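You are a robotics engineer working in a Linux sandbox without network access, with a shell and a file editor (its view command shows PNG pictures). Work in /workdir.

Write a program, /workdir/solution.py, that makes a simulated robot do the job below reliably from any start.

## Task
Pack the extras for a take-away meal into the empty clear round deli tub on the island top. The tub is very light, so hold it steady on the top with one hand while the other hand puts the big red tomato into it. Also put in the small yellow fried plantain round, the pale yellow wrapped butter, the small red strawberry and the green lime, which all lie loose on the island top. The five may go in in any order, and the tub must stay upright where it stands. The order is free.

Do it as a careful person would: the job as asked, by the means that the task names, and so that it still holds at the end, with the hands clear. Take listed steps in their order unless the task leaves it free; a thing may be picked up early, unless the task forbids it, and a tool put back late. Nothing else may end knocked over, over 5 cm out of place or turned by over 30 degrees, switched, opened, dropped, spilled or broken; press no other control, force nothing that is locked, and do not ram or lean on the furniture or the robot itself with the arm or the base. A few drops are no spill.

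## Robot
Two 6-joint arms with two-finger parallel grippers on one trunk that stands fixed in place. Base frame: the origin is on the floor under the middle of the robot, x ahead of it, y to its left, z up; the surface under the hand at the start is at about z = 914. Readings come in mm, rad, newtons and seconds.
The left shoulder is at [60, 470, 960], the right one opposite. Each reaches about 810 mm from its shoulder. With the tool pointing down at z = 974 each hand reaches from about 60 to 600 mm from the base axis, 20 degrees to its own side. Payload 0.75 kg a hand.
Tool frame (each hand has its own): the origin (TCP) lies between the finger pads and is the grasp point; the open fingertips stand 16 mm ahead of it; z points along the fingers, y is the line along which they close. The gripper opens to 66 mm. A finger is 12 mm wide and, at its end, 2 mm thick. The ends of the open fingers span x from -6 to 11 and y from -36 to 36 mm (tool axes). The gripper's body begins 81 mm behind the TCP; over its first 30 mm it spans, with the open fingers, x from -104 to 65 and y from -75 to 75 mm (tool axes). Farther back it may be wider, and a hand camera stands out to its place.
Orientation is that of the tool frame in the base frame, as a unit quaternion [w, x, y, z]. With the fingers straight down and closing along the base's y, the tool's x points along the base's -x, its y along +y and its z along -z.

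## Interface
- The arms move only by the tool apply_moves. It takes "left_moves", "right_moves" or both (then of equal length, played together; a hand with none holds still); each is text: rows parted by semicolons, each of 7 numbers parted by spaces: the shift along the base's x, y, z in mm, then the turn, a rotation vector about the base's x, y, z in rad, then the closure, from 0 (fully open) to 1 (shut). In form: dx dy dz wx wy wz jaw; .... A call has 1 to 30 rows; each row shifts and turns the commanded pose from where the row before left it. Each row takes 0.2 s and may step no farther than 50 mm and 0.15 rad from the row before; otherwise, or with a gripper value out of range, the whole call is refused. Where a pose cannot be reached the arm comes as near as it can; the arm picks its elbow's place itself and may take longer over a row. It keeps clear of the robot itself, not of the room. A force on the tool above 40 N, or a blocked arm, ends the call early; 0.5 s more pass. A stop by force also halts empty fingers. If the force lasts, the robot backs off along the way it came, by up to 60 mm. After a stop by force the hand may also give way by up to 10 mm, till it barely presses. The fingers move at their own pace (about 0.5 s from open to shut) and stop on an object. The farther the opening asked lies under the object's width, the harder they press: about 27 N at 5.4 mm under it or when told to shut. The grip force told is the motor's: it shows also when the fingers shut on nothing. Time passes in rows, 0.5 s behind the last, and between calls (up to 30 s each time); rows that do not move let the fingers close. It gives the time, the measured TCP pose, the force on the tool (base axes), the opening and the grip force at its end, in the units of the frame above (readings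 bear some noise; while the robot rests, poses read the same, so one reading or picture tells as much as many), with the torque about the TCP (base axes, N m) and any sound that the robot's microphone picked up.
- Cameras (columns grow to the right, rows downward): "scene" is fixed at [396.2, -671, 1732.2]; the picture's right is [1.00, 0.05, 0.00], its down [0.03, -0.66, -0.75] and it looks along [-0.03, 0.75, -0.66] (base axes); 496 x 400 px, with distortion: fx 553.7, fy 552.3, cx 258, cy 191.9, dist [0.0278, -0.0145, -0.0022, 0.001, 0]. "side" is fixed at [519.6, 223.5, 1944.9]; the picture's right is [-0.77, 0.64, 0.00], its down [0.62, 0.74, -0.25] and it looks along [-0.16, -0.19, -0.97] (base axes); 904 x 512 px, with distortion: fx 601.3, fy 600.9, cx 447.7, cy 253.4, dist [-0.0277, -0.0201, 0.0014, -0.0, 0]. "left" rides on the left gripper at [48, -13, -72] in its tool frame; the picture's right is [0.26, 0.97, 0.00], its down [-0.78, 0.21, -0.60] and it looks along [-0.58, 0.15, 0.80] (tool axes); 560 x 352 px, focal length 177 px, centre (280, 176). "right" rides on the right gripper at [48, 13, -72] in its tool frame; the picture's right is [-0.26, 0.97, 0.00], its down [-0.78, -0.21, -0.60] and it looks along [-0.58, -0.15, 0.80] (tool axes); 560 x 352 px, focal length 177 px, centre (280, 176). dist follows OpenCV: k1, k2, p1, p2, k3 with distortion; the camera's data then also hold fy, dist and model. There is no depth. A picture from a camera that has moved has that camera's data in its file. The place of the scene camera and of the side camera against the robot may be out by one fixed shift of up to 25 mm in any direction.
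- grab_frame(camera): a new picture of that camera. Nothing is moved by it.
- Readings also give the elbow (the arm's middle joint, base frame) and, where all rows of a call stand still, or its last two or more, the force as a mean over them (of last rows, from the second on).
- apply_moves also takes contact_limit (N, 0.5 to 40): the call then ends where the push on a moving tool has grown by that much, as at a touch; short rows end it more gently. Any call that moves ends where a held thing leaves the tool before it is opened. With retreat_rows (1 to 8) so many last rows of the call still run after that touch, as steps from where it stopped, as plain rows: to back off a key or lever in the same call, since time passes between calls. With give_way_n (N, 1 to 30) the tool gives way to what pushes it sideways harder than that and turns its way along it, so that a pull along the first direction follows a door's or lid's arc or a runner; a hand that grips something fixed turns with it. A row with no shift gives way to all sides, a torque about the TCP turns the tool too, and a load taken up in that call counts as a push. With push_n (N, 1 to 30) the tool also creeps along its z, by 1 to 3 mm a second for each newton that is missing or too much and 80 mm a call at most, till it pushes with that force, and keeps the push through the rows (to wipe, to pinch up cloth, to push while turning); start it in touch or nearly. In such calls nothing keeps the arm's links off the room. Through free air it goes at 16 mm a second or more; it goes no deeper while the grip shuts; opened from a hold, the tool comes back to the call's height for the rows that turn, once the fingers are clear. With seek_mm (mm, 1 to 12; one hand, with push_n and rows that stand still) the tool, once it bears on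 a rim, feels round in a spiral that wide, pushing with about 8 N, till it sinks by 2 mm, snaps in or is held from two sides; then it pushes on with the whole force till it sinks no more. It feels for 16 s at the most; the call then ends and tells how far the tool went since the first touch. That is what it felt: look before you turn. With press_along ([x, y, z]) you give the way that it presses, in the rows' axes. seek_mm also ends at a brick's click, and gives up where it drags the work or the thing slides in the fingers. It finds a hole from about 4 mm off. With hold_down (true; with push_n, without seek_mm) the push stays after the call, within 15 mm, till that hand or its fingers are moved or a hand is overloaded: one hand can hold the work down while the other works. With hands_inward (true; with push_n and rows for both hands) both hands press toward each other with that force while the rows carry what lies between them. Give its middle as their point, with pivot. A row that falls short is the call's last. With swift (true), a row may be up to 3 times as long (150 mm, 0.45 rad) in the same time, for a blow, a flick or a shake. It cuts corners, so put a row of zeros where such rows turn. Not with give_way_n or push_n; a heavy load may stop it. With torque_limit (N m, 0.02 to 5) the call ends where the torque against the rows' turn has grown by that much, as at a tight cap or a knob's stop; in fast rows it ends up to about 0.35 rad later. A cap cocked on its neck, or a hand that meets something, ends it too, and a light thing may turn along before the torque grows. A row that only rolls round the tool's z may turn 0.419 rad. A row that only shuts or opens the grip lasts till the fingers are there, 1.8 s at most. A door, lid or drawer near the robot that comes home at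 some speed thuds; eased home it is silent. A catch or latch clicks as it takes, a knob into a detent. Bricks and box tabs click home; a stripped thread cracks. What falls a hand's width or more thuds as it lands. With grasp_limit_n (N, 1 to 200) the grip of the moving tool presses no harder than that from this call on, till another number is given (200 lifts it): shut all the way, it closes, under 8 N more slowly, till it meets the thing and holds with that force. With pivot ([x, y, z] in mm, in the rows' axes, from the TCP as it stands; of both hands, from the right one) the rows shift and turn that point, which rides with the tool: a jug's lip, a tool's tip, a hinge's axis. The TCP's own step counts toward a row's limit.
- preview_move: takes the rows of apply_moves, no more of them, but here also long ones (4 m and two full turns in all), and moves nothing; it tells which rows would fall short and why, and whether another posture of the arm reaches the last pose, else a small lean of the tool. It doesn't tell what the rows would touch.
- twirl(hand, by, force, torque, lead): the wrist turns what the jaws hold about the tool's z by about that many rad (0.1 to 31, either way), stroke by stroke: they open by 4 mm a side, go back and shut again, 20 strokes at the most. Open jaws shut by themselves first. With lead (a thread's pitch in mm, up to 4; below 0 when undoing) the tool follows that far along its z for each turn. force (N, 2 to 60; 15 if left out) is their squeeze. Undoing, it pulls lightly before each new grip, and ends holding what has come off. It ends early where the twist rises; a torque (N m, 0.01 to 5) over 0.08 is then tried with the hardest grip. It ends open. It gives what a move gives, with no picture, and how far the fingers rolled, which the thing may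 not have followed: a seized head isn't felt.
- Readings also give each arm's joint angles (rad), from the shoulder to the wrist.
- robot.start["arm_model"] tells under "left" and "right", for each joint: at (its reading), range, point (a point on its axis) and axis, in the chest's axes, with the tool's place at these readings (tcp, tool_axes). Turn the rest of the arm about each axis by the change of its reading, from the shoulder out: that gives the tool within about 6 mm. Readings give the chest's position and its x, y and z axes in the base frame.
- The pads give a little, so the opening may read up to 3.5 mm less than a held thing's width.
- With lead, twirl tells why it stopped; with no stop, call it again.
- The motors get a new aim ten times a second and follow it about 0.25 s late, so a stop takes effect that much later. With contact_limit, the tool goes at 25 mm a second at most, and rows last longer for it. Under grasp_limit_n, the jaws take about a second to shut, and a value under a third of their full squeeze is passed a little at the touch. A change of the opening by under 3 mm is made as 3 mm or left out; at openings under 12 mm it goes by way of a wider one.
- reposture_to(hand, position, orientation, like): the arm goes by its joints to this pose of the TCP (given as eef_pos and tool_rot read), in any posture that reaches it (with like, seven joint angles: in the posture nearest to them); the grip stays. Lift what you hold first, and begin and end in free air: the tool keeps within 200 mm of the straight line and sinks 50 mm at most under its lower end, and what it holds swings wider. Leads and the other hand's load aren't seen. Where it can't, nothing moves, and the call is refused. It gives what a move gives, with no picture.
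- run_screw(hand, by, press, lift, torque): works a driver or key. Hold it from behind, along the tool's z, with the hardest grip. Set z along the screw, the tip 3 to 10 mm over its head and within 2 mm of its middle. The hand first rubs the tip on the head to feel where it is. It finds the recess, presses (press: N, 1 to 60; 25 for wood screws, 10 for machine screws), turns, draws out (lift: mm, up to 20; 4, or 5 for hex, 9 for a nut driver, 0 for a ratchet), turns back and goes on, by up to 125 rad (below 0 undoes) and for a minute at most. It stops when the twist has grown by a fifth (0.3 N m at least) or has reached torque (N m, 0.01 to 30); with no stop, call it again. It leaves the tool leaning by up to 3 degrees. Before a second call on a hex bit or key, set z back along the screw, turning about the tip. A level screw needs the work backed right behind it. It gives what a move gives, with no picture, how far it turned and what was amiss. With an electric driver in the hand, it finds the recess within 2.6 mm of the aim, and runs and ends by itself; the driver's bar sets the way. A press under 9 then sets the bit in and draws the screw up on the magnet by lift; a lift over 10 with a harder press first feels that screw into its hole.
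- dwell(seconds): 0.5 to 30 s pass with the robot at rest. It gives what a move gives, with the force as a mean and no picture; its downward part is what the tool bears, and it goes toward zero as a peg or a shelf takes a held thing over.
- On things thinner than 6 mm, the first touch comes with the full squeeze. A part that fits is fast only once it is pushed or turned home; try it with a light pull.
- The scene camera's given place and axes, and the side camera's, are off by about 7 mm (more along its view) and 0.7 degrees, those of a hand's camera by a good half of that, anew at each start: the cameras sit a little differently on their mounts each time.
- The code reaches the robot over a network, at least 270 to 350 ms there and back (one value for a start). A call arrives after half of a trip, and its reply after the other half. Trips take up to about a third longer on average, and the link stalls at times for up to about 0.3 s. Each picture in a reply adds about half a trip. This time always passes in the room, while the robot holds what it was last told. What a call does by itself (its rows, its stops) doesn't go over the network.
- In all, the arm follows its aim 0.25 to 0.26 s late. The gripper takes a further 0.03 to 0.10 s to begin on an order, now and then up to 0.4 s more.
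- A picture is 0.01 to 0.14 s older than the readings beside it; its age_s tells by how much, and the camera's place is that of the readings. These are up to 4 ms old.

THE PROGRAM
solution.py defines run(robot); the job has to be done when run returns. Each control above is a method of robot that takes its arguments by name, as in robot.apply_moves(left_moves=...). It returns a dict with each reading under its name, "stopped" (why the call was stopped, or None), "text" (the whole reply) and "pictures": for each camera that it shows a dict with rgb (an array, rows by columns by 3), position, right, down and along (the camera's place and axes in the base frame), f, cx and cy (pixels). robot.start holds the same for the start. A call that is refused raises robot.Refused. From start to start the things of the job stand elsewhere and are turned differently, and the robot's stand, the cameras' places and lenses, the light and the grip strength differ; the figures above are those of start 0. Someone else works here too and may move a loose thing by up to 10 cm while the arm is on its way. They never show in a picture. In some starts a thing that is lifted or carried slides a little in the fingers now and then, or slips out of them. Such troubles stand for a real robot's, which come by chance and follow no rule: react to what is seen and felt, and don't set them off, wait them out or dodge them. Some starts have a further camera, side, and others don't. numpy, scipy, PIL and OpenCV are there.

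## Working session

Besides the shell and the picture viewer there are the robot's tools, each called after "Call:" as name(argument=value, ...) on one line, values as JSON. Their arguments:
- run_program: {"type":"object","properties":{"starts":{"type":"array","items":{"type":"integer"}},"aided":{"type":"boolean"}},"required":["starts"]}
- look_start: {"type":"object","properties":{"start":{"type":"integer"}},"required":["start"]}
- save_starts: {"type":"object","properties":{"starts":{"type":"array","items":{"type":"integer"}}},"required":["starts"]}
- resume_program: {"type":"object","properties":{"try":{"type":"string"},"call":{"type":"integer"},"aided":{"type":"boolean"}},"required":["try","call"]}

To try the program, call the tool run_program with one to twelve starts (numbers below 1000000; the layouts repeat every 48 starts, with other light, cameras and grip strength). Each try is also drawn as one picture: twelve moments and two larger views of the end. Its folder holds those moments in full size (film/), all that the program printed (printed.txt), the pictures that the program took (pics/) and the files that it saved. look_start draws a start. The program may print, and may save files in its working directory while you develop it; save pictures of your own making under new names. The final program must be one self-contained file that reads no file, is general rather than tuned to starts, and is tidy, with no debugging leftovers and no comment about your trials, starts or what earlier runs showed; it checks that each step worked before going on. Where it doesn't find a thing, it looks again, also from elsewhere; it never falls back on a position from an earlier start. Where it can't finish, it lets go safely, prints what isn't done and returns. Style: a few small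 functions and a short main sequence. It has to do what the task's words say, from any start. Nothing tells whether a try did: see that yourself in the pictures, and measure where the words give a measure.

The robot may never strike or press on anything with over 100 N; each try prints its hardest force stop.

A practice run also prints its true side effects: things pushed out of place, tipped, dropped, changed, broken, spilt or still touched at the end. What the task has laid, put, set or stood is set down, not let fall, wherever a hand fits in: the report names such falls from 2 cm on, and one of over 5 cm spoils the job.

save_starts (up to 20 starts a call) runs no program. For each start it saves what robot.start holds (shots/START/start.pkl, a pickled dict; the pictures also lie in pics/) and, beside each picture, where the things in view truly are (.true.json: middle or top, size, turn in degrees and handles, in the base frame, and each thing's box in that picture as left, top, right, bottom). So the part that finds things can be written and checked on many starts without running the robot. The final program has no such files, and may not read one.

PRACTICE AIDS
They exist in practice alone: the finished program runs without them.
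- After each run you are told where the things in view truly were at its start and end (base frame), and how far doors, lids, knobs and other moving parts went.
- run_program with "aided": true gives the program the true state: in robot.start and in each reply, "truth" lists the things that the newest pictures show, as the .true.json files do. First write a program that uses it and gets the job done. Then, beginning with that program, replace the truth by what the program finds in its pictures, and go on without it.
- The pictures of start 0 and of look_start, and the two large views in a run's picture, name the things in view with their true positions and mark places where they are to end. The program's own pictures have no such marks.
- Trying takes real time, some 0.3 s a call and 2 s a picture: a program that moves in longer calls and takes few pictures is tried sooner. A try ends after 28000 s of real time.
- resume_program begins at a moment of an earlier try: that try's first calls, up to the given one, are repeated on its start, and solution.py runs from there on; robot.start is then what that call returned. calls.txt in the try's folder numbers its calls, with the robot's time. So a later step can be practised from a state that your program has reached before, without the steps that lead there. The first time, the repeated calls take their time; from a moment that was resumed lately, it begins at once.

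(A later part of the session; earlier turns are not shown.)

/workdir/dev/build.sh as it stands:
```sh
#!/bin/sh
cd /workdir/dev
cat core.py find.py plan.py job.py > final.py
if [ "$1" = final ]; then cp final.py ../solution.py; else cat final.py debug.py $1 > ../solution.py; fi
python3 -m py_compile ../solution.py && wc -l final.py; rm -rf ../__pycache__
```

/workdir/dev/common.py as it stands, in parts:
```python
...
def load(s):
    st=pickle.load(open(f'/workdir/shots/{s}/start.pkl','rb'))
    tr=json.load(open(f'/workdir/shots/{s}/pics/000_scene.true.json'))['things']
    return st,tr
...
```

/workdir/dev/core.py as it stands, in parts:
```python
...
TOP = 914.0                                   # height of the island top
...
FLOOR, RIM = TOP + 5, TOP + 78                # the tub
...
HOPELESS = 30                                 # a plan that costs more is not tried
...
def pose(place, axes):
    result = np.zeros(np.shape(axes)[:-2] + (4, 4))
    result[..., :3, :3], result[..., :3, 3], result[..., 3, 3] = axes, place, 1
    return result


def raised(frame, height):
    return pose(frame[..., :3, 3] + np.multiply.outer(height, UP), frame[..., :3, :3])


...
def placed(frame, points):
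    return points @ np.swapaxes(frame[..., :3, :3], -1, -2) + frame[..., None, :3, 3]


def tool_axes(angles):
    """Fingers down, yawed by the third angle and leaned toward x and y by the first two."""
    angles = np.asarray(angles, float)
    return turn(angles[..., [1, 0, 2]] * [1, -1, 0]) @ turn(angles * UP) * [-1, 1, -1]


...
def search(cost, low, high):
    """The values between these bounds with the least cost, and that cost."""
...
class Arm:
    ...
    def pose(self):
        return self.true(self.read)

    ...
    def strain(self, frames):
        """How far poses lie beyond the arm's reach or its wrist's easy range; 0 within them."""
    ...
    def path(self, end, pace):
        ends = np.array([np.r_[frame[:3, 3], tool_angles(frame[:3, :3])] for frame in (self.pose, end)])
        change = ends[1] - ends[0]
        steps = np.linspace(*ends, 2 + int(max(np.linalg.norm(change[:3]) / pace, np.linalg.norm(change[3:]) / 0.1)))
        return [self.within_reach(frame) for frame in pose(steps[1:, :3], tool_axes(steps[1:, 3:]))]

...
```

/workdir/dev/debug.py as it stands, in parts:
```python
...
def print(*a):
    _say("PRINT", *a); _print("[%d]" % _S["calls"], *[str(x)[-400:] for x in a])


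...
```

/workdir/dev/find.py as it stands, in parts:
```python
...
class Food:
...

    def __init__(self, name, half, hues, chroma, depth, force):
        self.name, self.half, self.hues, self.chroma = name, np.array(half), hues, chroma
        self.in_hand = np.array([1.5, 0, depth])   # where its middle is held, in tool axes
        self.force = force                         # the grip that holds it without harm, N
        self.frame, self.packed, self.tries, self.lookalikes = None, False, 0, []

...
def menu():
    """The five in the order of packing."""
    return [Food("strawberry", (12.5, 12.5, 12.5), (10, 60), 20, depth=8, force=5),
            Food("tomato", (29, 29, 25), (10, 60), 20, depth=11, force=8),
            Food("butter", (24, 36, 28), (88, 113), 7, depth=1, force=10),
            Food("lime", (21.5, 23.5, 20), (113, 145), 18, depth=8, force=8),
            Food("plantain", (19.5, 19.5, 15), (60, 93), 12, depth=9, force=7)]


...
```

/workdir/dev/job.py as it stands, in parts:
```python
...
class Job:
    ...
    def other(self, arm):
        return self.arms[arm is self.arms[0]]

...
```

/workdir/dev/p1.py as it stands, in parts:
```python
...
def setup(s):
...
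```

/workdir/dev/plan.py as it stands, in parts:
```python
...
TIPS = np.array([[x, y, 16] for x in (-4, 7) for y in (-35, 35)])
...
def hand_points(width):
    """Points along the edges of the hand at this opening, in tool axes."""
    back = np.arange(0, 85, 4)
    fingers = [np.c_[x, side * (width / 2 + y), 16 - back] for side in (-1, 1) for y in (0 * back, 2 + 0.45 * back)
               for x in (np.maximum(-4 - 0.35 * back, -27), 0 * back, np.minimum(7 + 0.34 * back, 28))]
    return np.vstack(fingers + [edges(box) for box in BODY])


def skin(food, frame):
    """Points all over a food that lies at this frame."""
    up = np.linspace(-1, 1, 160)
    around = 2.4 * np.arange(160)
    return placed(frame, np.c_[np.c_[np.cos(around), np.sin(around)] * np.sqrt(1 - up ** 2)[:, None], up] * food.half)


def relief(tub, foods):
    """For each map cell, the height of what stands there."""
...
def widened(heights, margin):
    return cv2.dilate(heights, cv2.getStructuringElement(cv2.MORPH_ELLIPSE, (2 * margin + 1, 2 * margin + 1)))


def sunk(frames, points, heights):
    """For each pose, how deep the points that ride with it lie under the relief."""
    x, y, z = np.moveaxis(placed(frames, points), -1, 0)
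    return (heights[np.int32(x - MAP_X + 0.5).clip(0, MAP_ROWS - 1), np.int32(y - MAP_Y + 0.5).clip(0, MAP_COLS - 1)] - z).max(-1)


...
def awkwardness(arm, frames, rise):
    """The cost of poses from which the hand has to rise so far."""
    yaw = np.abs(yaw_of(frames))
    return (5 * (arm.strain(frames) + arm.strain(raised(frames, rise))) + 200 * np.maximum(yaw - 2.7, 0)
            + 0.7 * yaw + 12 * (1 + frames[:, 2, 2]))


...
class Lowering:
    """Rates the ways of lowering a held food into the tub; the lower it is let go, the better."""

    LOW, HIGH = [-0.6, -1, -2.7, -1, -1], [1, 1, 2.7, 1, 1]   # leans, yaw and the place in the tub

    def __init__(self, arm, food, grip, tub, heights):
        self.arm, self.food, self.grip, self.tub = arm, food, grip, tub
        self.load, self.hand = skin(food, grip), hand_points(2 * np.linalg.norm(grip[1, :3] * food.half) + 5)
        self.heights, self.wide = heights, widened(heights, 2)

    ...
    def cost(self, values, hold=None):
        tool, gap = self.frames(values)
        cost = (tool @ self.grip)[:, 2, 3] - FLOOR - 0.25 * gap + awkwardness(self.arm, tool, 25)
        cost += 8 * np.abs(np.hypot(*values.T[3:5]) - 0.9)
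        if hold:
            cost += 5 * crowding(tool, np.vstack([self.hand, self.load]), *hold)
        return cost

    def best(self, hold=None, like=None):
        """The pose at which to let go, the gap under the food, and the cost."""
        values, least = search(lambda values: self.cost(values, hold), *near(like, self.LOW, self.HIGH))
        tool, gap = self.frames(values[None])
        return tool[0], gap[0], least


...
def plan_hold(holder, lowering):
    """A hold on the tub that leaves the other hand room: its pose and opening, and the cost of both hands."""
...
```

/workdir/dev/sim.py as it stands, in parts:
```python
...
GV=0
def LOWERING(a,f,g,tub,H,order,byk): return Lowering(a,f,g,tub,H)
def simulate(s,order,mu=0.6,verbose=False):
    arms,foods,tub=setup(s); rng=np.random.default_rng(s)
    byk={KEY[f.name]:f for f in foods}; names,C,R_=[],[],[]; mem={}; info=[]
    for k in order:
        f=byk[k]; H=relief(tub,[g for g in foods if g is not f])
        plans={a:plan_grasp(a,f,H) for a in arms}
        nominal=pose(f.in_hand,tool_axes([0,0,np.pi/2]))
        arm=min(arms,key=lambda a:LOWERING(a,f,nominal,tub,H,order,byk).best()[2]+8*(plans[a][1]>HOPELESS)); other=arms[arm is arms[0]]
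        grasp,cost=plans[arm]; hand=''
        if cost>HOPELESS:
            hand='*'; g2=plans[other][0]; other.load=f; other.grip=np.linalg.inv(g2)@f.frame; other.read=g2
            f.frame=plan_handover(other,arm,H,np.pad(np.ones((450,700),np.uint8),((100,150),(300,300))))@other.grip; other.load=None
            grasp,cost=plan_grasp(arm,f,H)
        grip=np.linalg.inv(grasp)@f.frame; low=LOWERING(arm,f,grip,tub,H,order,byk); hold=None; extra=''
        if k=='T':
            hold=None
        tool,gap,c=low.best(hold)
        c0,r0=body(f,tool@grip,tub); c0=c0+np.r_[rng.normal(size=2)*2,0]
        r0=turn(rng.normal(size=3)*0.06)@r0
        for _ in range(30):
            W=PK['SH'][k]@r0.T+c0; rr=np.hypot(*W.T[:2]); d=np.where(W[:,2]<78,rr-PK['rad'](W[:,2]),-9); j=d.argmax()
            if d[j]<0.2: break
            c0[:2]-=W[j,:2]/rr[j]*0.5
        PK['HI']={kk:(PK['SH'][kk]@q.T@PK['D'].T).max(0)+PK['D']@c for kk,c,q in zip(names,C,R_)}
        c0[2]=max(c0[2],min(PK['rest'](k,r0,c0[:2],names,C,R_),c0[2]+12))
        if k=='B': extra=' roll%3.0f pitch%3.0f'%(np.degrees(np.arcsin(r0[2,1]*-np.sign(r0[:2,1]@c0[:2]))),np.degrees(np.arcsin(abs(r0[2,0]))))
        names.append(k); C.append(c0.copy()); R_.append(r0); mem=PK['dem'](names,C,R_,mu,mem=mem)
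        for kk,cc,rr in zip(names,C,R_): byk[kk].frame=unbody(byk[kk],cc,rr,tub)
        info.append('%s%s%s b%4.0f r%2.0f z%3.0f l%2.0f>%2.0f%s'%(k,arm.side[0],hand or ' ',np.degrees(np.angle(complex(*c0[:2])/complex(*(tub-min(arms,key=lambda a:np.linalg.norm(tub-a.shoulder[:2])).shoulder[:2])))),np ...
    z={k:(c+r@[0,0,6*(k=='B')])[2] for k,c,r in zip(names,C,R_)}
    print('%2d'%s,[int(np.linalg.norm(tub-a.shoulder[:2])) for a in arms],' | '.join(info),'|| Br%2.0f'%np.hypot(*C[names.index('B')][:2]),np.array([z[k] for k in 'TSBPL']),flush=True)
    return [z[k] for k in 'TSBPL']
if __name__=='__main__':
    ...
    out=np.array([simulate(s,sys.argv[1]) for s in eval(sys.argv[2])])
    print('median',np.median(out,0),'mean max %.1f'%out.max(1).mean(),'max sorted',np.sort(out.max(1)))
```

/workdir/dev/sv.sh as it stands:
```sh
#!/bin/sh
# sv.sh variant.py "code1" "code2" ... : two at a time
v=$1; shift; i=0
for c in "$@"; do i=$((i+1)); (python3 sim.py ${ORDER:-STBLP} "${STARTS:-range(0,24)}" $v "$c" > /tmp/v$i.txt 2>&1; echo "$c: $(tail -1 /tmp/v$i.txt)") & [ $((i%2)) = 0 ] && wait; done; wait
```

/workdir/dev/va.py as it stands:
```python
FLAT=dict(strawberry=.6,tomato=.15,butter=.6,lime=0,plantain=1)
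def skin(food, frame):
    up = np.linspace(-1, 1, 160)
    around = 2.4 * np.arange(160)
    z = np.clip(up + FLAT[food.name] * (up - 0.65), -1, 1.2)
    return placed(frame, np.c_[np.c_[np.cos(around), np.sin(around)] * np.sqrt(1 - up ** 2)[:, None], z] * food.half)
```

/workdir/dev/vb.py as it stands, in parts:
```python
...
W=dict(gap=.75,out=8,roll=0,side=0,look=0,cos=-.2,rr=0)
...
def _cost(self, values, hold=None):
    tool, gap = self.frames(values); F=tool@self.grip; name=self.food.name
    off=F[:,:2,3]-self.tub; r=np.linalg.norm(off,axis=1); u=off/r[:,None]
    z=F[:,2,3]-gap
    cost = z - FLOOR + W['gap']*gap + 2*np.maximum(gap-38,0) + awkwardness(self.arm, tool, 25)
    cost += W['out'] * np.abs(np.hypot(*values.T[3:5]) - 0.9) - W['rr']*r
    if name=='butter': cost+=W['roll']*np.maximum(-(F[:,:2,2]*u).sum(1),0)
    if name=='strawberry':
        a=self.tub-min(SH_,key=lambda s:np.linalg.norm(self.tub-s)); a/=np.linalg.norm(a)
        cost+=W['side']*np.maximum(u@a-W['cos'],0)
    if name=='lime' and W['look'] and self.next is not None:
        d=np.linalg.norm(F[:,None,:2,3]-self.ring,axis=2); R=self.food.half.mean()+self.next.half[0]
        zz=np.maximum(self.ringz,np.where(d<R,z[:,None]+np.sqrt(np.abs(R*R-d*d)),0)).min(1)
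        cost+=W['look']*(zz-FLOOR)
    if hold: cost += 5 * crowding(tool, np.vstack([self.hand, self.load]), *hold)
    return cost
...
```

```bash
cd /workdir/dev; python3 - <<'EOF'
s=open('sim.py').read()
s=s.replace("""        grip=np.linalg.inv(grasp)@f.frame; low""","""        if k in PITCHED:
            opts=[]
            for p in PITCHES:
                g,c=plan_pitched(arm,f,H,p)
                if c<HOPELESS: opts.append((0.5*c+LOWERING(arm,f,np.linalg.inv(g)@f.frame,tub,H,order,byk).best()[2],p,g))
            if opts: _,p,grasp=min(opts,key=lambda o:o[0]); hand+='p%+d'%round(p*10)
        grip=np.linalg.inv(grasp)@f.frame; low""")
s=s.replace("GV=0\n","""GV=0; PITCHED=''; PITCHES=(-.8,-.4,0,.4,.8)
def plan_pitched(arm,food,heights,p):
    key='/tmp/gc/'+hashlib.md5(repr((arm.side,food.name,food.frame.round(1).tolist(),food.in_hand.tolist(),p,'p')).encode()).hexdigest()
    if os.path.exists(key):
        try: return pickle.load(open(key,'rb'))
        except Exception: pass
    points, heights = hand_points(66), widened(heights, 7)
    def frames(values):
        axes = tool_axes(values)
        tool = pose(food.frame[:3, 3] - axes @ food.in_hand, axes)
        return raised(tool, np.maximum(TOP + 5 - placed(tool, TIPS)[..., 2].min(-1), 0))
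    def cost(values):
        tool = frames(values)
        width = 2 * np.linalg.norm(tool[:, :3, 1] @ food.frame[:3, :3] * food.half, axis=1)
        return (awkwardness(arm, tool, 25) + 5 * np.maximum(sunk(tool, points, heights), 0) + 40*np.abs(tool[:,2,0]-np.sin(p))
                + 2 * (width - 2 * food.half[0]) * (food.half[1] > 1.1 * food.half[0]) + 30 * np.abs(tool[:, 2, 1]))
    values, least = search(cost, [-0.8, -1, -2.7], [1, 1, 2.7])
    r=frames(values), least; pickle.dump(r,open(key,'wb')); return r
""")
open('sim.py','w').write(s)
EOF
cat > job1.sh <<'EOF'
./sv.sh vb.py "W.update(side=40,roll=30,gap=.4,rr=.5,look=1);PITCHED='BP'" "W.update(side=40,roll=30,gap=.2,rr=.5,look=1);PITCHED='BP'"; cut -c4-250 /tmp/v2.txt
EOF
timeout 570 sh job1.sh
```

```text
W.update(side=40,roll=30,gap=.2,rr=.5,look=1);PITCHED='BP': median [29. 18. 72. 75. 71.] mean max 75.5 max sorted [70. 71. 72. 73. 73. 73. 74. 75. 75. 75. 75. 75. 75. 76. 76. 76. 77. 77. 77. 77. 79. 79. 80. 80.]
W.update(side=40,roll=30,gap=.4,rr=.5,look=1);PITCHED='BP': median [30. 18. 73. 72. 73.] mean max 79.1 max sorted [71. 72. 72. 73. 73. 73. 74. 75. 75. 75. 76. 76. 78. 78. 79. 82. 82. 84. 85. 87. 87. 88. 90. 93.]
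[556, 793] Sl  b-109 r27 z 48 l19>16 | Tl  b  97 r19 z 68 l11>30 | Blp-4 b-123 r26 z 99 l34>66 roll 29 pitch  6 | Ll* b   3 r28 z 76 l24>69 | Plp-4 b 116 r30 z 86 l10>75 || Br25 [29. 17. 71. 75. 69.]
[675, 577] Sr  b-103 r25 z 58 l18>18 | Tr  b  27 r14 z 57 l21>29 | Brp+0 b-141 r24 z 98 l28>67 roll 26 pitch  1 | Lr  b -16 r30 z 79 l28>72 | Prp+4 b 108 r32 z 95 l35>79 || Br25 [29. 18. 72. 79. 72.]
[553, 664] Sl* b-110 r28 z 54 l15>18 | Tl  b  42 r17 z 58 l14>30 | Blp-4 b-147 r22 z 98 l30>67 roll 31 pitch 11 | Lr  b -10 r28 z 96 l39>71 | Plp+0 b  91 r33 z 92 l27>75 || Br23 [29. 18. 71. 75. 71.]
[563, 750] Sl* b  90 r26 z 54 l20>18 | Tl  b-142 r16 z 69 l12>29 | Blp+4 b  56 r24 z 70 l21>69 roll 27 pitch  1 | Lr  b -74 r29 z 85 l57>72 | Plp+4 b 175 r34 z 81 l 8>75 || Br25 [29. 18. 74. 75. 72.]
[571, 657] Sr  b 137 r26 z 59 l42>16 | Tl  b  28 r17 z 57 l20>30 | Brp+4 b-120 r23 z 99 l35>66 roll 31 pitch  4 | Lr  b  80 r30 z 75 l45>73 | Prp-4 b -12 r33 z 94 l38>77 || Br23 [30. 17. 70. 77. 73.]
[579, 700] Sl* b-100 r29 z 58 l19>16 | Tl  b 136 r18 z 77 l35>33 | Blp-8 b -92 r25 z 85 l45>72 roll -7 pitch 81 | Lr  b   7 r27 z110 l57>83 | Plp-8 b 138 r29 z 94 l14>75 || Br24 [33. 17. 68. 75. 80.]
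[654, 658] Sr  b 104 r31 z 63 l45>17 | Tl  b-156 r17 z 79 l35>33 | Brp-8 b  19 r24 z 86 l43>69 roll-15 pitch 73 | Lr  b 152 r30 z 96 l44>76 | Prp+8 b -79 r33 z 88 l38>75 || Br23 [33. 17. 68. 75. 76.]
[689, 639] Sr  b 119 r29 z 71 l30>19 | Tr  b -17 r13 z 67 l36>29 | Brp+0 b-171 r23 z 99 l34>66 roll 36 pitch  7 | Lr  b  61 r26 z 88 l44>70 | Prp-8 b -55 r28 z 92 l39>74 || Br24 [29. 19. 71. 74. 70.]
[629, 683] Sr  b 105 r26 z 68 l52>17 | Tl  b -93 r19 z 78 l34>29 | Bl*p-4 b 122 r24 z 99 l35>67 roll 29 pitch 11 | Lr  b -97 r28 z 82 l39>72 | Prp-8 b  22 r32 z 98 l56>70 || Br24 [29. 17. 72. 70. 72.]
[592, 721] Sl* b-105 r26 z 60 l20>20 | Tl  b  30 r14 z 58 l25>30 | Brp-8 b-155 r25 z 92 l62>71 roll -8 pitch 74 | Lr  b -16 r31 z107 l61>74 | Plp-4 b  91 r31 z 93 l23>65 || Br25 [30. 20. 64. 65. 73.]
[547, 722] Sl  b 105 r28 z 52 l27>18 | Tl  b -60 r13 z 55 l17>29 | Blp+0 b 166 r24 z 87 l 3>68 roll 34 pitch  1 | Ll* b  17 r26 z 79 l18>67 | Plp+0 b -86 r32 z 87 l16>75 || Br25 [29. 18. 73. 75. 67.]
[660, 619] Sr  b  95 r20 z 59 l25>18 | Tr  b -61 r15 z 69 l38>29 | Blp+0 b  59 r25 z 98 l45>67 roll 18 pitch  6 | Lr  b-166 r26 z 80 l30>72 | Prp+8 b -55 r29 z 88 l39>77 || Br25 [29. 18. 72. 77. 72.]
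[562, 722] Sl* b-106 r26 z 53 l21>18 | Tl  b  27 r13 z 56 l16>29 | Blp-8 b-173 r25 z 93 l27>72 roll  1 pitch 79 | Lr  b -55 r27 z 97 l57>72 | Plp-4 b  72 r33 z 87 l23>65 || Br25 [29. 18. 73. 65. 71.]
[675, 614] Sr  b 114 r14 z 58 l27>18 | Tl  b -48 r16 z 74 l46>30 | Brp+4 b 127 r24 z 98 l33>66 roll 29 pitch 13 | Lr  b -10 r27 z 85 l34>75 | Prp+8 b-119 r33 z 93 l25>80 || Br23 [30. 18. 70. 80. 75.]
[578, 697] Sl* b -98 r26 z 57 l18>18 | Tl  b  35 r18 z 58 l21>30 | Blp+0 b -99 r20 z 71 l19>66 roll 22 pitch 16 | Lr  b 130 r28 z 86 l57>67 | Plp-8 b  26 r35 z 78 l25>71 || Br25 [30. 18. 71. 71. 67.]
[534, 717] Sl* b 105 r26 z 43 l26>18 | Tl  b-123 r14 z 68 l 4>30 | Blp-8 b 101 r24 z 97 l33>70 roll 20 pitch 25 | Lr  b -12 r29 z 86 l56>66 | Plp+4 b-125 r35 z 84 l 7>72 || Br25 [29. 18. 76. 72. 66.]
[585, 690] Sl* b-107 r25 z 56 l23>18 | Tl  b  37 r14 z 59 l24>31 | Blp-8 b-139 r23 z 94 l39>66 roll-14 pitch 76 | Lr  b -25 r28 z101 l46>78 | Plp-4 b  89 r30 z100 l50>66 || Br22 [30. 18. 63. 66. 77.]
[491, 775] Sl  b 102 r32 z 40 l24>18 | Tl  b-115 r16 z 65 l 3>29 | Blp-8 b 130 r27 z 99 l41>70 roll 36 pitch 18 | Ll* b -12 r24 z 79 l24>68 | Plp+4 b-129 r30 z 97 l15>77 || Br26 [29. 18. 74. 77. 68.]
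[553, 704] Sl* b 101 r27 z 56 l16>18 | Tl  b-117 r14 z 66 l 8>29 | Bl*p-4 b 113 r27 z 99 l29>68 roll 25 pitch 11 | Lr  b -22 r27 z 84 l48>68 | Plp+4 b-128 r33 z 81 l12>76 || Br25 [29. 18. 73. 76. 68.]
[524, 712] Sl* b 106 r30 z 40 l22>18 | Tl  b-130 r18 z 64 l 3>29 | Blp-4 b  94 r25 z 99 l29>67 roll 26 pitch 14 | Ll  b -31 r29 z 78 l24>69 | Plp+4 b-144 r29 z 85 l 5>75 || Br24 [29. 18. 72. 75. 69.]
[682, 725] Sr  b-117 r33 z 80 l50>18 | Tl  b  -7 r15 z 72 l47>31 | Brp+8 b 180 r24 z 90 l59>70 roll -1 pitch 74 | Lr  b -72 r29 z 86 l52>71 | Plp-8 b  71 r31 z105 l50>67 || Br26 [31. 18. 70. 67. 70.]
[489, 772] Sl  b-156 r28 z 36 l21>17 | Tl  b  11 r15 z 58 l16>29 | Blp-4 b-168 r24 z 98 l35>65 roll 36 pitch  8 | Ll  b  65 r28 z 79 l11>73 | Plp-4 b -41 r31 z 81 l11>72 || Br24 [29. 16. 70. 72. 73.]
[485, 716] Sl* b 107 r25 z 40 l21>18 | Tl  b -99 r16 z 65 l 2>29 | Blp+0 b 107 r29 z 97 l20>71 roll 15 pitch  7 | Lr  b -45 r31 z 84 l48>69 | Plp+4 b-129 r32 z 80 l11>72 || Br25 [29. 18. 75. 72. 69.]
[640, 629] Sl* b-116 r26 z 55 l37>17 | Tl  b  74 r23 z 78 l34>33 | Brp-4 b-120 r27 z 99 l35>70 roll 32 pitch 11 | Lr  b   2 r28 z 87 l39>77 | Prp+0 b 124 r33 z 88 l32>79 || Br25 [32. 17. 75. 79. 77.]
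ian [29. 18. 72. 75. 71.] mean max 75.5 max sorted [70. 71. 72. 73. 73. 73. 74. 75. 75. 75. 75. 75. 75. 76. 76. 76. 77. 77. 77. 77. 79. 79. 80. 80.]
```

```bash
cd /workdir/dev; cat > job1.sh <<'EOF'
./sv.sh vb.py "W.update(side=40,roll=30,gap=.2,rr=.5,look=1)" "W.update(side=0,roll=30,gap=.2,rr=.5,look=1)" "W.update(side=0,roll=30,gap=.2,rr=.5,look=0)" "W.update(side=0,roll=0,gap=.2,rr=.5,look=1)" "W.update(side=0,roll=30,gap=.2,rr=.5,look=1);PITCHED='BP'" "W.update(side=0,roll=30,gap=.2,rr=.5,look=1);PITCHED='P'" "W.update(side=0,roll=60,gap=.1,rr=.8,look=1)" "W.update(side=0,roll=60,gap=.2,rr=.8,look=1,out=0)"
EOF
nohup sh job1.sh > /tmp/job1.txt 2>&1 & sleep 575; cat /tmp/job1.txt
```

```text
W.update(side=0,roll=30,gap=.2,rr=.5,look=1): median [29. 18. 76. 72. 71.] mean max 78.5 max sorted [72. 73. 74. 75. 76. 76. 76. 76. 77. 77. 77. 77. 78. 78. 78. 79. 79. 80. 80. 81. 83. 83. 85. 94.]
W.update(side=40,roll=30,gap=.2,rr=.5,look=1): median [29. 18. 73. 74. 71.] mean max 77.0 max sorted [72. 72. 73. 73. 73. 74. 74. 74. 74. 75. 75. 75. 75. 76. 76. 78. 79. 79. 80. 81. 83. 83. 83. 91.]
W.update(side=0,roll=30,gap=.2,rr=.5,look=0): median [29. 18. 76. 70. 69.] mean max 77.4 max sorted [69. 73. 74. 74. 75. 76. 76. 76. 76. 76. 77. 77. 77. 78. 78. 79. 79. 79. 79. 80. 81. 81. 83. 85.]
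W.update(side=0,roll=0,gap=.2,rr=.5,look=1): median [29. 18. 75. 72. 72.] mean max 78.3 max sorted [72. 72. 73. 73. 75. 75. 76. 77. 77. 77. 77. 77. 78. 79. 79. 79. 80. 80. 80. 81. 81. 83. 85. 94.]
W.update(side=0,roll=30,gap=.2,rr=.5,look=1);PITCHED='P': median [29. 18. 76. 73. 71.] mean max 78.5 max sorted [73. 74. 75. 75. 76. 76. 76. 77. 77. 77. 77. 77. 78. 78. 79. 79. 79. 80. 81. 81. 82. 84. 85. 90.]
W.update(side=0,roll=30,gap=.2,rr=.5,look=1);PITCHED='BP': median [29. 18. 73. 73. 72.] mean max 76.9 max sorted [72. 72. 73. 73. 73. 73. 74. 74. 75. 75. 76. 77. 78. 78. 78. 78. 79. 79. 80. 80. 81. 81. 82. 86.]
W.update(side=0,roll=60,gap=.2,rr=.8,look=1,out=0): median [29. 18. 75. 69. 69.] mean max 78.5 max sorted [73. 73. 74. 75. 75. 76. 76. 76. 76. 76. 78. 79. 79. 79. 79. 79. 79. 80. 80. 81. 82. 83. 87. 89.]
W.update(side=0,roll=60,gap=.1,rr=.8,look=1): median [29. 18. 76. 70. 66.] mean max 77.1 max sorted [71. 72. 73. 74. 75. 75. 75. 75. 76. 76. 76. 77. 77. 77. 77. 78. 78. 78. 79. 79. 81. 82. 84. 86.]
```

```bash
cd /workdir/dev; python3 - <<'EOF'
s=open('sim.py').read()
s=s.replace("    return [z[k] for k in 'TSBPL']","    FALLS.append([falls[k] for k in 'TSBPL'])\n    return [z[k] for k in 'TSBPL']")
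s=s.replace("        for kk,cc,rr in zip(names,C,R_): byk","        falls[k]=c0[2]-C[-1][2]\n        for kk,cc,rr in zip(names,C,R_): byk").replace("mem={}; info=[]","mem={}; info=[]; falls={}").replace("GV=0;","FALLS=[]; GV=0;")
s=s.replace("'max sorted',np.sort(out.max(1)))","'max pct',np.percentile(out.max(1),[25,50,75,90,100]),'LP',np.percentile(out[:,3:].max(1),[50,75,90,100]),'falls',np.median(FALLS,0),np.percentile(FALLS,95,axis=0))")
open('sim.py','w').write(s)
s=open('vb.py').read()
s=s.replace("np.maximum(-(F[:,:2,2]*u).sum(1),0)","np.maximum(W.get('want',0)-(F[:,:2,2]*u).sum(1),0)")
s=s.replace("W['gap']*gap +","W.get('gap'+name[0],W['gap'])*gap +")
open('vb.py','w').write(s)
EOF
cat > job1.sh <<'EOF'
export STARTS="[s for s in range(48) if s!=27]"
./sv.sh vb.py "W.update(roll=30,gap=.2,rr=.5)" "W.update(roll=30,gap=.2,rr=.5,want=.45)" "W.update(roll=0,gap=.2,rr=.5)" "W.update(roll=30,gap=.2,rr=.5,want=.45,side=15,cos=0)" "W.update(roll=30,gap=.2,rr=.5,want=.45,gaps=.75,gapt=.5)" "W.update(roll=30,gap=.25,rr=.8,want=.45,out=0)"
EOF
nohup sh job1.sh > /tmp/job1.txt 2>&1 & sleep 578; cat /tmp/job1.txt
```

```text
W.update(roll=30,gap=.2,rr=.5): median [29. 18. 76. 71. 70.] mean max 77.6 max pct [76. 77. 80. 82. 86.] LP [74. 77. 80. 86.] falls [40. 22. 25. 15. 14.] [46. 40. 32. 32. 27.]
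W.update(roll=30,gap=.2,rr=.5,want=.45): median [29. 18. 76. 74. 68.] mean max 77.8 max pct [76. 78. 79. 82. 85.] LP [74. 77. 79. 83.] falls [40. 22. 28. 14. 14.] [46. 40. 35. 24. 24.]
W.update(roll=30,gap=.2,rr=.5,want=.45,side=15,cos=0): median [29. 18. 74. 74. 71.] mean max 76.4 max pct [74. 76. 79. 81. 86.] LP [74. 77. 80. 84.] falls [38. 37. 29. 15. 13.] [46. 50. 34. 27. 30.]
W.update(roll=0,gap=.2,rr=.5): median [29. 18. 75. 72. 70.] mean max 77.6 max pct [75. 77. 80. 83. 90.] LP [74. 77. 80. 90.] falls [40. 22. 27. 14. 14.] [46. 40. 32. 33. 27.]
```

```bash
sleep 300; cat /tmp/job1.txt
```

```text
W.update(roll=30,gap=.2,rr=.5): median [29. 18. 76. 71. 70.] mean max 77.6 max pct [76. 77. 80. 82. 86.] LP [74. 77. 80. 86.] falls [40. 22. 25. 15. 14.] [46. 40. 32. 32. 27.]
W.update(roll=30,gap=.2,rr=.5,want=.45): median [29. 18. 76. 74. 68.] mean max 77.8 max pct [76. 78. 79. 82. 85.] LP [74. 77. 79. 83.] falls [40. 22. 28. 14. 14.] [46. 40. 35. 24. 24.]
W.update(roll=30,gap=.2,rr=.5,want=.45,side=15,cos=0): median [29. 18. 74. 74. 71.] mean max 76.4 max pct [74. 76. 79. 81. 86.] LP [74. 77. 80. 84.] falls [38. 37. 29. 15. 13.] [46. 50. 34. 27. 30.]
W.update(roll=0,gap=.2,rr=.5): median [29. 18. 75. 72. 70.] mean max 77.6 max pct [75. 77. 80. 83. 90.] LP [74. 77. 80. 90.] falls [40. 22. 27. 14. 14.] [46. 40. 32. 33. 27.]
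W.update(roll=30,gap=.25,rr=.8,want=.45,out=0): median [29. 18. 76. 76. 68.] mean max 78.9 max pct [77. 78. 80. 85. 93.] LP [77. 79. 83. 93.] falls [40. 21. 28. 13. 14.] [47. 41. 33. 24. 23.]
W.update(roll=30,gap=.2,rr=.5,want=.45,gaps=.75,gapt=.5): median [29. 18. 75. 74. 70.] mean max 77.7 max pct [74. 77. 80. 83. 91.] LP [75. 79. 80. 91.] falls [37. 17. 29. 12. 13.] [46. 39. 32. 26. 22.]
```

```bash
cd /workdir/dev; python3 - <<'EOF'
import re
s=open('find.py').read()
s=s.replace("""    def __init__(self, name, half, hues, chroma, depth, force):
        self.name, self.half, self.hues, self.chroma = name, np.array(half), hues, chroma
""","""    def __init__(self, name, half, hues, chroma, flat, depth, force):
        self.name, self.half, self.hues, self.chroma = name, np.array(half), hues, chroma
        self.flat = flat                           # its underside, from round (0) to flat (1)
""")
s=s.replace('(10, 60), 20, depth=8','(10, 60), 20, flat=0.6, depth=8').replace('(10, 60), 20, depth=11','(10, 60), 20, flat=0.15, depth=11').replace('7, depth=1,','7, flat=0.6, depth=1,').replace('18, depth=8','18, flat=0, depth=8').replace('12, depth=9','12, flat=1, depth=9')
open('find.py','w').write(s)
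s=open('plan.py').read()
s=s.replace("""    around = 2.4 * np.arange(160)
    return placed(frame, np.c_[np.c_[np.cos(around), np.sin(around)] * np.sqrt(1 - up ** 2)[:, None], up] * food.half)
""","""    around, girth = 2.4 * np.arange(160), np.sqrt(1 - up ** 2)
    heights = np.clip(up + food.flat * (up - 0.65), -1, 1.2)
    return placed(frame, np.c_[girth * np.cos(around), girth * np.sin(around), heights] * food.half)
""")
s=s.replace("""        cost = (tool @ self.grip)[:, 2, 3] - FLOOR - 0.25 * gap + awkwardness(self.arm, tool, 25)
        cost += 8 * np.abs(np.hypot(*values.T[3:5]) - 0.9)
""","""        cost = (tool @ self.grip)[:, 2, 3] - FLOOR - 0.8 * gap + 2 * np.maximum(gap - 35, 0)
        cost += 22 * np.abs(np.hypot(*values.T[3:5]) - 0.95) + awkwardness(self.arm, tool, 25)
""")
s=s.replace('''"""Rates the ways of lowering a held food into the tub; the lower it is let go, the better."""''','''"""Rates the ways of lowering a held food into the tub: it is to come to lie low, and by the wall."""''')
open('plan.py','w').write(s)
EOF
STARTS="[s for s in range(48) if s!=27]" ./sv.sh "pass" "pass" & cat > q7.py <<'EOF'
exec(open('p1.py').read().split("if __name__")[0])
cv2.setNumThreads(1)
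for s in range(48):
    arms,foods,tub=setup(s); f=foods[1]; b=foods[0]
    near_=min(arms,key=lambda a:np.linalg.norm(tub-a.shoulder[:2]))
    g=lambda f:pose(f.in_hand,tool_axes([0,0,np.pi/2]))
    H=relief(tub,foods[1:]); t,gap,c=Lowering(near_,b,g(b),tub,H).best(); F=t@g(b); off=F[:2,3]-tub; b.frame=pose([*(tub+off/np.linalg.norm(off)*28),TOP+17],np.eye(3))
    H=relief(tub,[b]+foods[2:]); arm=min(arms,key=lambda a:Lowering(a,f,g(f),tub,H).best()[2]); other=arms[arm is arms[0]]
    low=Lowering(arm,f,g(f),tub,H); hold,c=plan_hold(other,low); tool,gap,c2=low.best(hold); T=(tool@g(f))[:3,3]-[*tub,TOP]
    print(s,[int(np.linalg.norm(tub-a.shoulder[:2])) for a in arms],arm.side[0],'S z %.0f'%(F[2,3]-TOP),'w',hold[1],'cost %.0f %.0f'%(c,c2),'T r%.0f z%.0f gap %.0f ang %.0f'%(np.hypot(*T[:2]),T[2],gap,abs(np.degrees(np.angle(complex(*T[:2])/complex(*off))))),'strain %.0f'%other.strain(hold[0][None])[0],flush=True)
EOF
OMP_NUM_THREADS=1 OPENBLAS_NUM_THREADS=1 python3 q7.py; wait
```

```text
0 [556, 793] l S z 37 w 66 cost 91 46 T r17 z73 gap 35 ang 107 strain 3
1 [675, 577] r S z 37 w 4 cost 47 47 T r17 z73 gap 35 ang 121 strain 0
2 [553, 664] l S z 39 w 4 cost 47 46 T r17 z72 gap 35 ang 106 strain 0
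3 [563, 750] l S z 37 w 4 cost 50 47 T r17 z73 gap 35 ang 107 strain 0
4 [571, 657] l S z 37 w 4 cost 46 45 T r17 z70 gap 35 ang 144 strain 0
5 [579, 700] l S z 39 w 4 cost 51 50 T r18 z75 gap 35 ang 97 strain 0
6 [654, 658] r S z 57 w 4 cost 55 50 T r18 z76 gap 34 ang 99 strain 0
7 [689, 639] r S z 53 w 4 cost 52 51 T r18 z77 gap 35 ang 127 strain 0
8 [629, 683] l S z 49 w 4 cost 49 49 T r18 z75 gap 34 ang 132 strain 0
9 [592, 721] l S z 36 w 4 cost 52 49 T r17 z74 gap 35 ang 104 strain 0
10 [547, 722] l S z 36 w 4 cost 51 47 T r16 z72 gap 34 ang 142 strain 0
11 [660, 619] r S z 45 w 4 cost 49 49 T r18 z75 gap 35 ang 170 strain 0
12 [562, 722] l S z 37 w 4 cost 52 47 T r17 z71 gap 33 ang 136 strain 0
13 [675, 614] r S z 44 w 4 cost 49 47 T r18 z74 gap 35 ang 164 strain 0
14 [578, 697] l S z 38 w 4 cost 52 45 T r17 z70 gap 35 ang 133 strain 0
15 [534, 717] l S z 37 w 4 cost 49 47 T r18 z73 gap 35 ang 137 strain 0
16 [585, 690] l S z 36 w 4 cost 52 47 T r17 z72 gap 34 ang 122 strain 0
17 [491, 775] l S z 35 w 66 cost 65 39 T r15 z65 gap 34 ang 173 strain 0
18 [553, 704] l S z 39 w 4 cost 46 45 T r15 z69 gap 35 ang 119 strain 0
19 [524, 712] l S z 36 w 4 cost 49 46 T r16 z71 gap 35 ang 116 strain 0
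20 [682, 725] l S z 70 w 4 cost 60 55 T r19 z79 gap 34 ang 104 strain 0
21 [489, 772] l S z 35 w 66 cost 65 40 T r15 z63 gap 33 ang 149 strain 0
22 [485, 716] l S z 35 w 4 cost 44 45 T r14 z68 gap 35 ang 162 strain 0
23 [640, 629] l S z 50 w 4 cost 49 49 T r18 z75 gap 35 ang 101 strain 0
24 [637, 607] l S z 42 w 4 cost 51 50 T r18 z76 gap 35 ang 108 strain 0
25 [572, 714] l S z 36 w 4 cost 51 49 T r18 z75 gap 35 ang 104 strain 0
26 [644, 621] l S z 46 w 4 cost 51 49 T r18 z76 gap 35 ang 111 strain 0
27 [565, 902] l S z 36 w 66 cost 525 42 T r16 z68 gap 35 ang 163 strain 91
28 [621, 711] l S z 48 w 4 cost 52 52 T r19 z77 gap 35 ang 98 strain 0
29 [638, 681] l S z 53 w 4 cost 49 49 T r18 z75 gap 35 ang 178 strain 0
30 [618, 643] l S z 46 w 4 cost 49 48 T r17 z74 gap 35 ang 126 strain 0
31 [580, 738] l S z 38 w 4 cost 52 49 T r18 z74 gap 35 ang 109 strain 0
32 [640, 678] l S z 55 w 4 cost 55 49 T r18 z75 gap 34 ang 167 strain 0
33 [651, 682] l S z 57 w 4 cost 51 50 T r18 z76 gap 35 ang 155 strain 0
34 [664, 673] r S z 63 w 4 cost 56 54 T r19 z78 gap 32 ang 75 strain 0
35 [665, 576] r S z 37 w 4 cost 46 46 T r16 z70 gap 35 ang 153 strain 0
36 [606, 743] l S z 43 w 4 cost 55 51 T r17 z75 gap 35 ang 83 strain 0
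37 [586, 685] l S z 35 w 4 cost 53 51 T r18 z76 gap 35 ang 92 strain 0
38 [592, 561] r S z 36 w 4 cost 47 44 T r15 z69 gap 35 ang 159 strain 0
39 [560, 664] l S z 37 w 4 cost 49 50 T r18 z76 gap 34 ang 95 strain 0
40 [627, 605] l S z 44 w 4 cost 51 47 T r17 z74 gap 35 ang 111 strain 0
41 [536, 749] l S z 38 w 4 cost 49 46 T r17 z71 gap 35 ang 109 strain 0
42 [510, 728] l S z 37 w 4 cost 44 44 T r15 z69 gap 35 ang 165 strain 0
43 [560, 720] l S z 37 w 4 cost 49 48 T r18 z74 gap 35 ang 114 strain 0
44 [559, 719] l S z 38 w 4 cost 50 46 T r16 z71 gap 35 ang 110 strain 0
45 [576, 731] l S z 36 w 4 cost 54 49 T r18 z75 gap 35 ang 102 strain 0
46 [580, 689] l S z 38 w 4 cost 49 46 T r17 z72 gap 35 ang 124 strain 0
47 [589, 648] l S z 37 w 4 cost 48 46 T r17 z71 gap 34 ang 174 strain 0
pass: median [29. 18. 76. 73. 71.] mean max 78.3 max pct [75. 78. 81. 84. 88.] LP [73. 78. 82. 88.] falls [38. 22. 24. 15. 15.] [46. 40. 33. 25. 25.]
```

```bash
cd /workdir/dev; python3 - <<'EOF'
s=open('find.py').read()
s=s.replace("chroma, flat, depth, force):","chroma, flat, depth, force, snug):")
s=s.replace("""        self.frame, self.packed, self.tries""","""        self.snug = snug                           # how far lying low in the tub counts over being let go low
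        self.frame, self.packed, self.tries""")
s=s.replace("depth=8, force=5)","depth=8, force=5, snug=0.25)").replace("depth=11, force=8)","depth=11, force=8, snug=0.45)").replace("depth=1, force=10)","depth=1, force=11, snug=0.8)").replace("depth=8, force=8)","depth=8, force=8, snug=0.8)").replace("depth=9, force=7)","depth=9, force=7, snug=0.8)")
open('find.py','w').write(s)
s=open('plan.py').read()
s=s.replace("- FLOOR - 0.8 * gap +","- FLOOR - self.food.snug * gap +")
open('plan.py','w').write(s)
EOF
STARTS="[s for s in range(48) if s!=27]" ./sv.sh "pass" "pass" & OMP_NUM_THREADS=1 OPENBLAS_NUM_THREADS=1 python3 q7.py | cut -c1-90 | awk 'NR%3==1'; wait; ./build.sh
```

```text
0 [556, 793] l S z 35 w 66 cost 106 57 T r16 z62 gap 19 ang 89 strain 2
3 [563, 750] l S z 34 w 4 cost 62 59 T r17 z72 gap 33 ang 101 strain 0
6 [654, 658] r S z 58 w 4 cost 68 65 T r19 z77 gap 30 ang 71 strain 0
9 [592, 721] l S z 37 w 4 cost 61 62 T r18 z75 gap 34 ang 93 strain 0
12 [562, 722] l S z 32 w 4 cost 62 59 T r18 z73 gap 33 ang 127 strain 0
15 [534, 717] l S z 33 w 4 cost 63 58 T r17 z71 gap 35 ang 116 strain 0
18 [553, 704] l S z 33 w 4 cost 59 56 T r15 z68 gap 35 ang 142 strain 0
21 [489, 772] l S z 32 w 66 cost 75 50 T r14 z59 gap 27 ang 150 strain 0
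24 [637, 607] l S z 41 w 4 cost 65 61 T r18 z75 gap 34 ang 93 strain 0
27 [565, 902] l S z 32 w 66 cost 537 56 T r14 z67 gap 33 ang 145 strain 91
30 [618, 643] l S z 44 w 4 cost 61 61 T r17 z73 gap 34 ang 98 strain 0
33 [651, 682] l S z 56 w 4 cost 65 62 T r18 z76 gap 35 ang 164 strain 0
36 [606, 743] l S z 41 w 4 cost 62 60 T r18 z74 gap 34 ang 112 strain 0
39 [560, 664] l S z 34 w 4 cost 61 58 T r17 z72 gap 35 ang 105 strain 0
42 [510, 728] l S z 34 w 4 cost 59 59 T r16 z72 gap 35 ang 115 strain 0
45 [576, 731] l S z 35 w 4 cost 65 63 T r18 z76 gap 34 ang 94 strain 0
pass: median [31. 18. 75. 74. 70.] mean max 77.7 max pct [75. 77. 81. 82. 90.] LP [75. 79. 81. 90.] falls [35. 16. 28. 14. 14.] [45. 39. 33. 32. 32.]
1043 final.py
```

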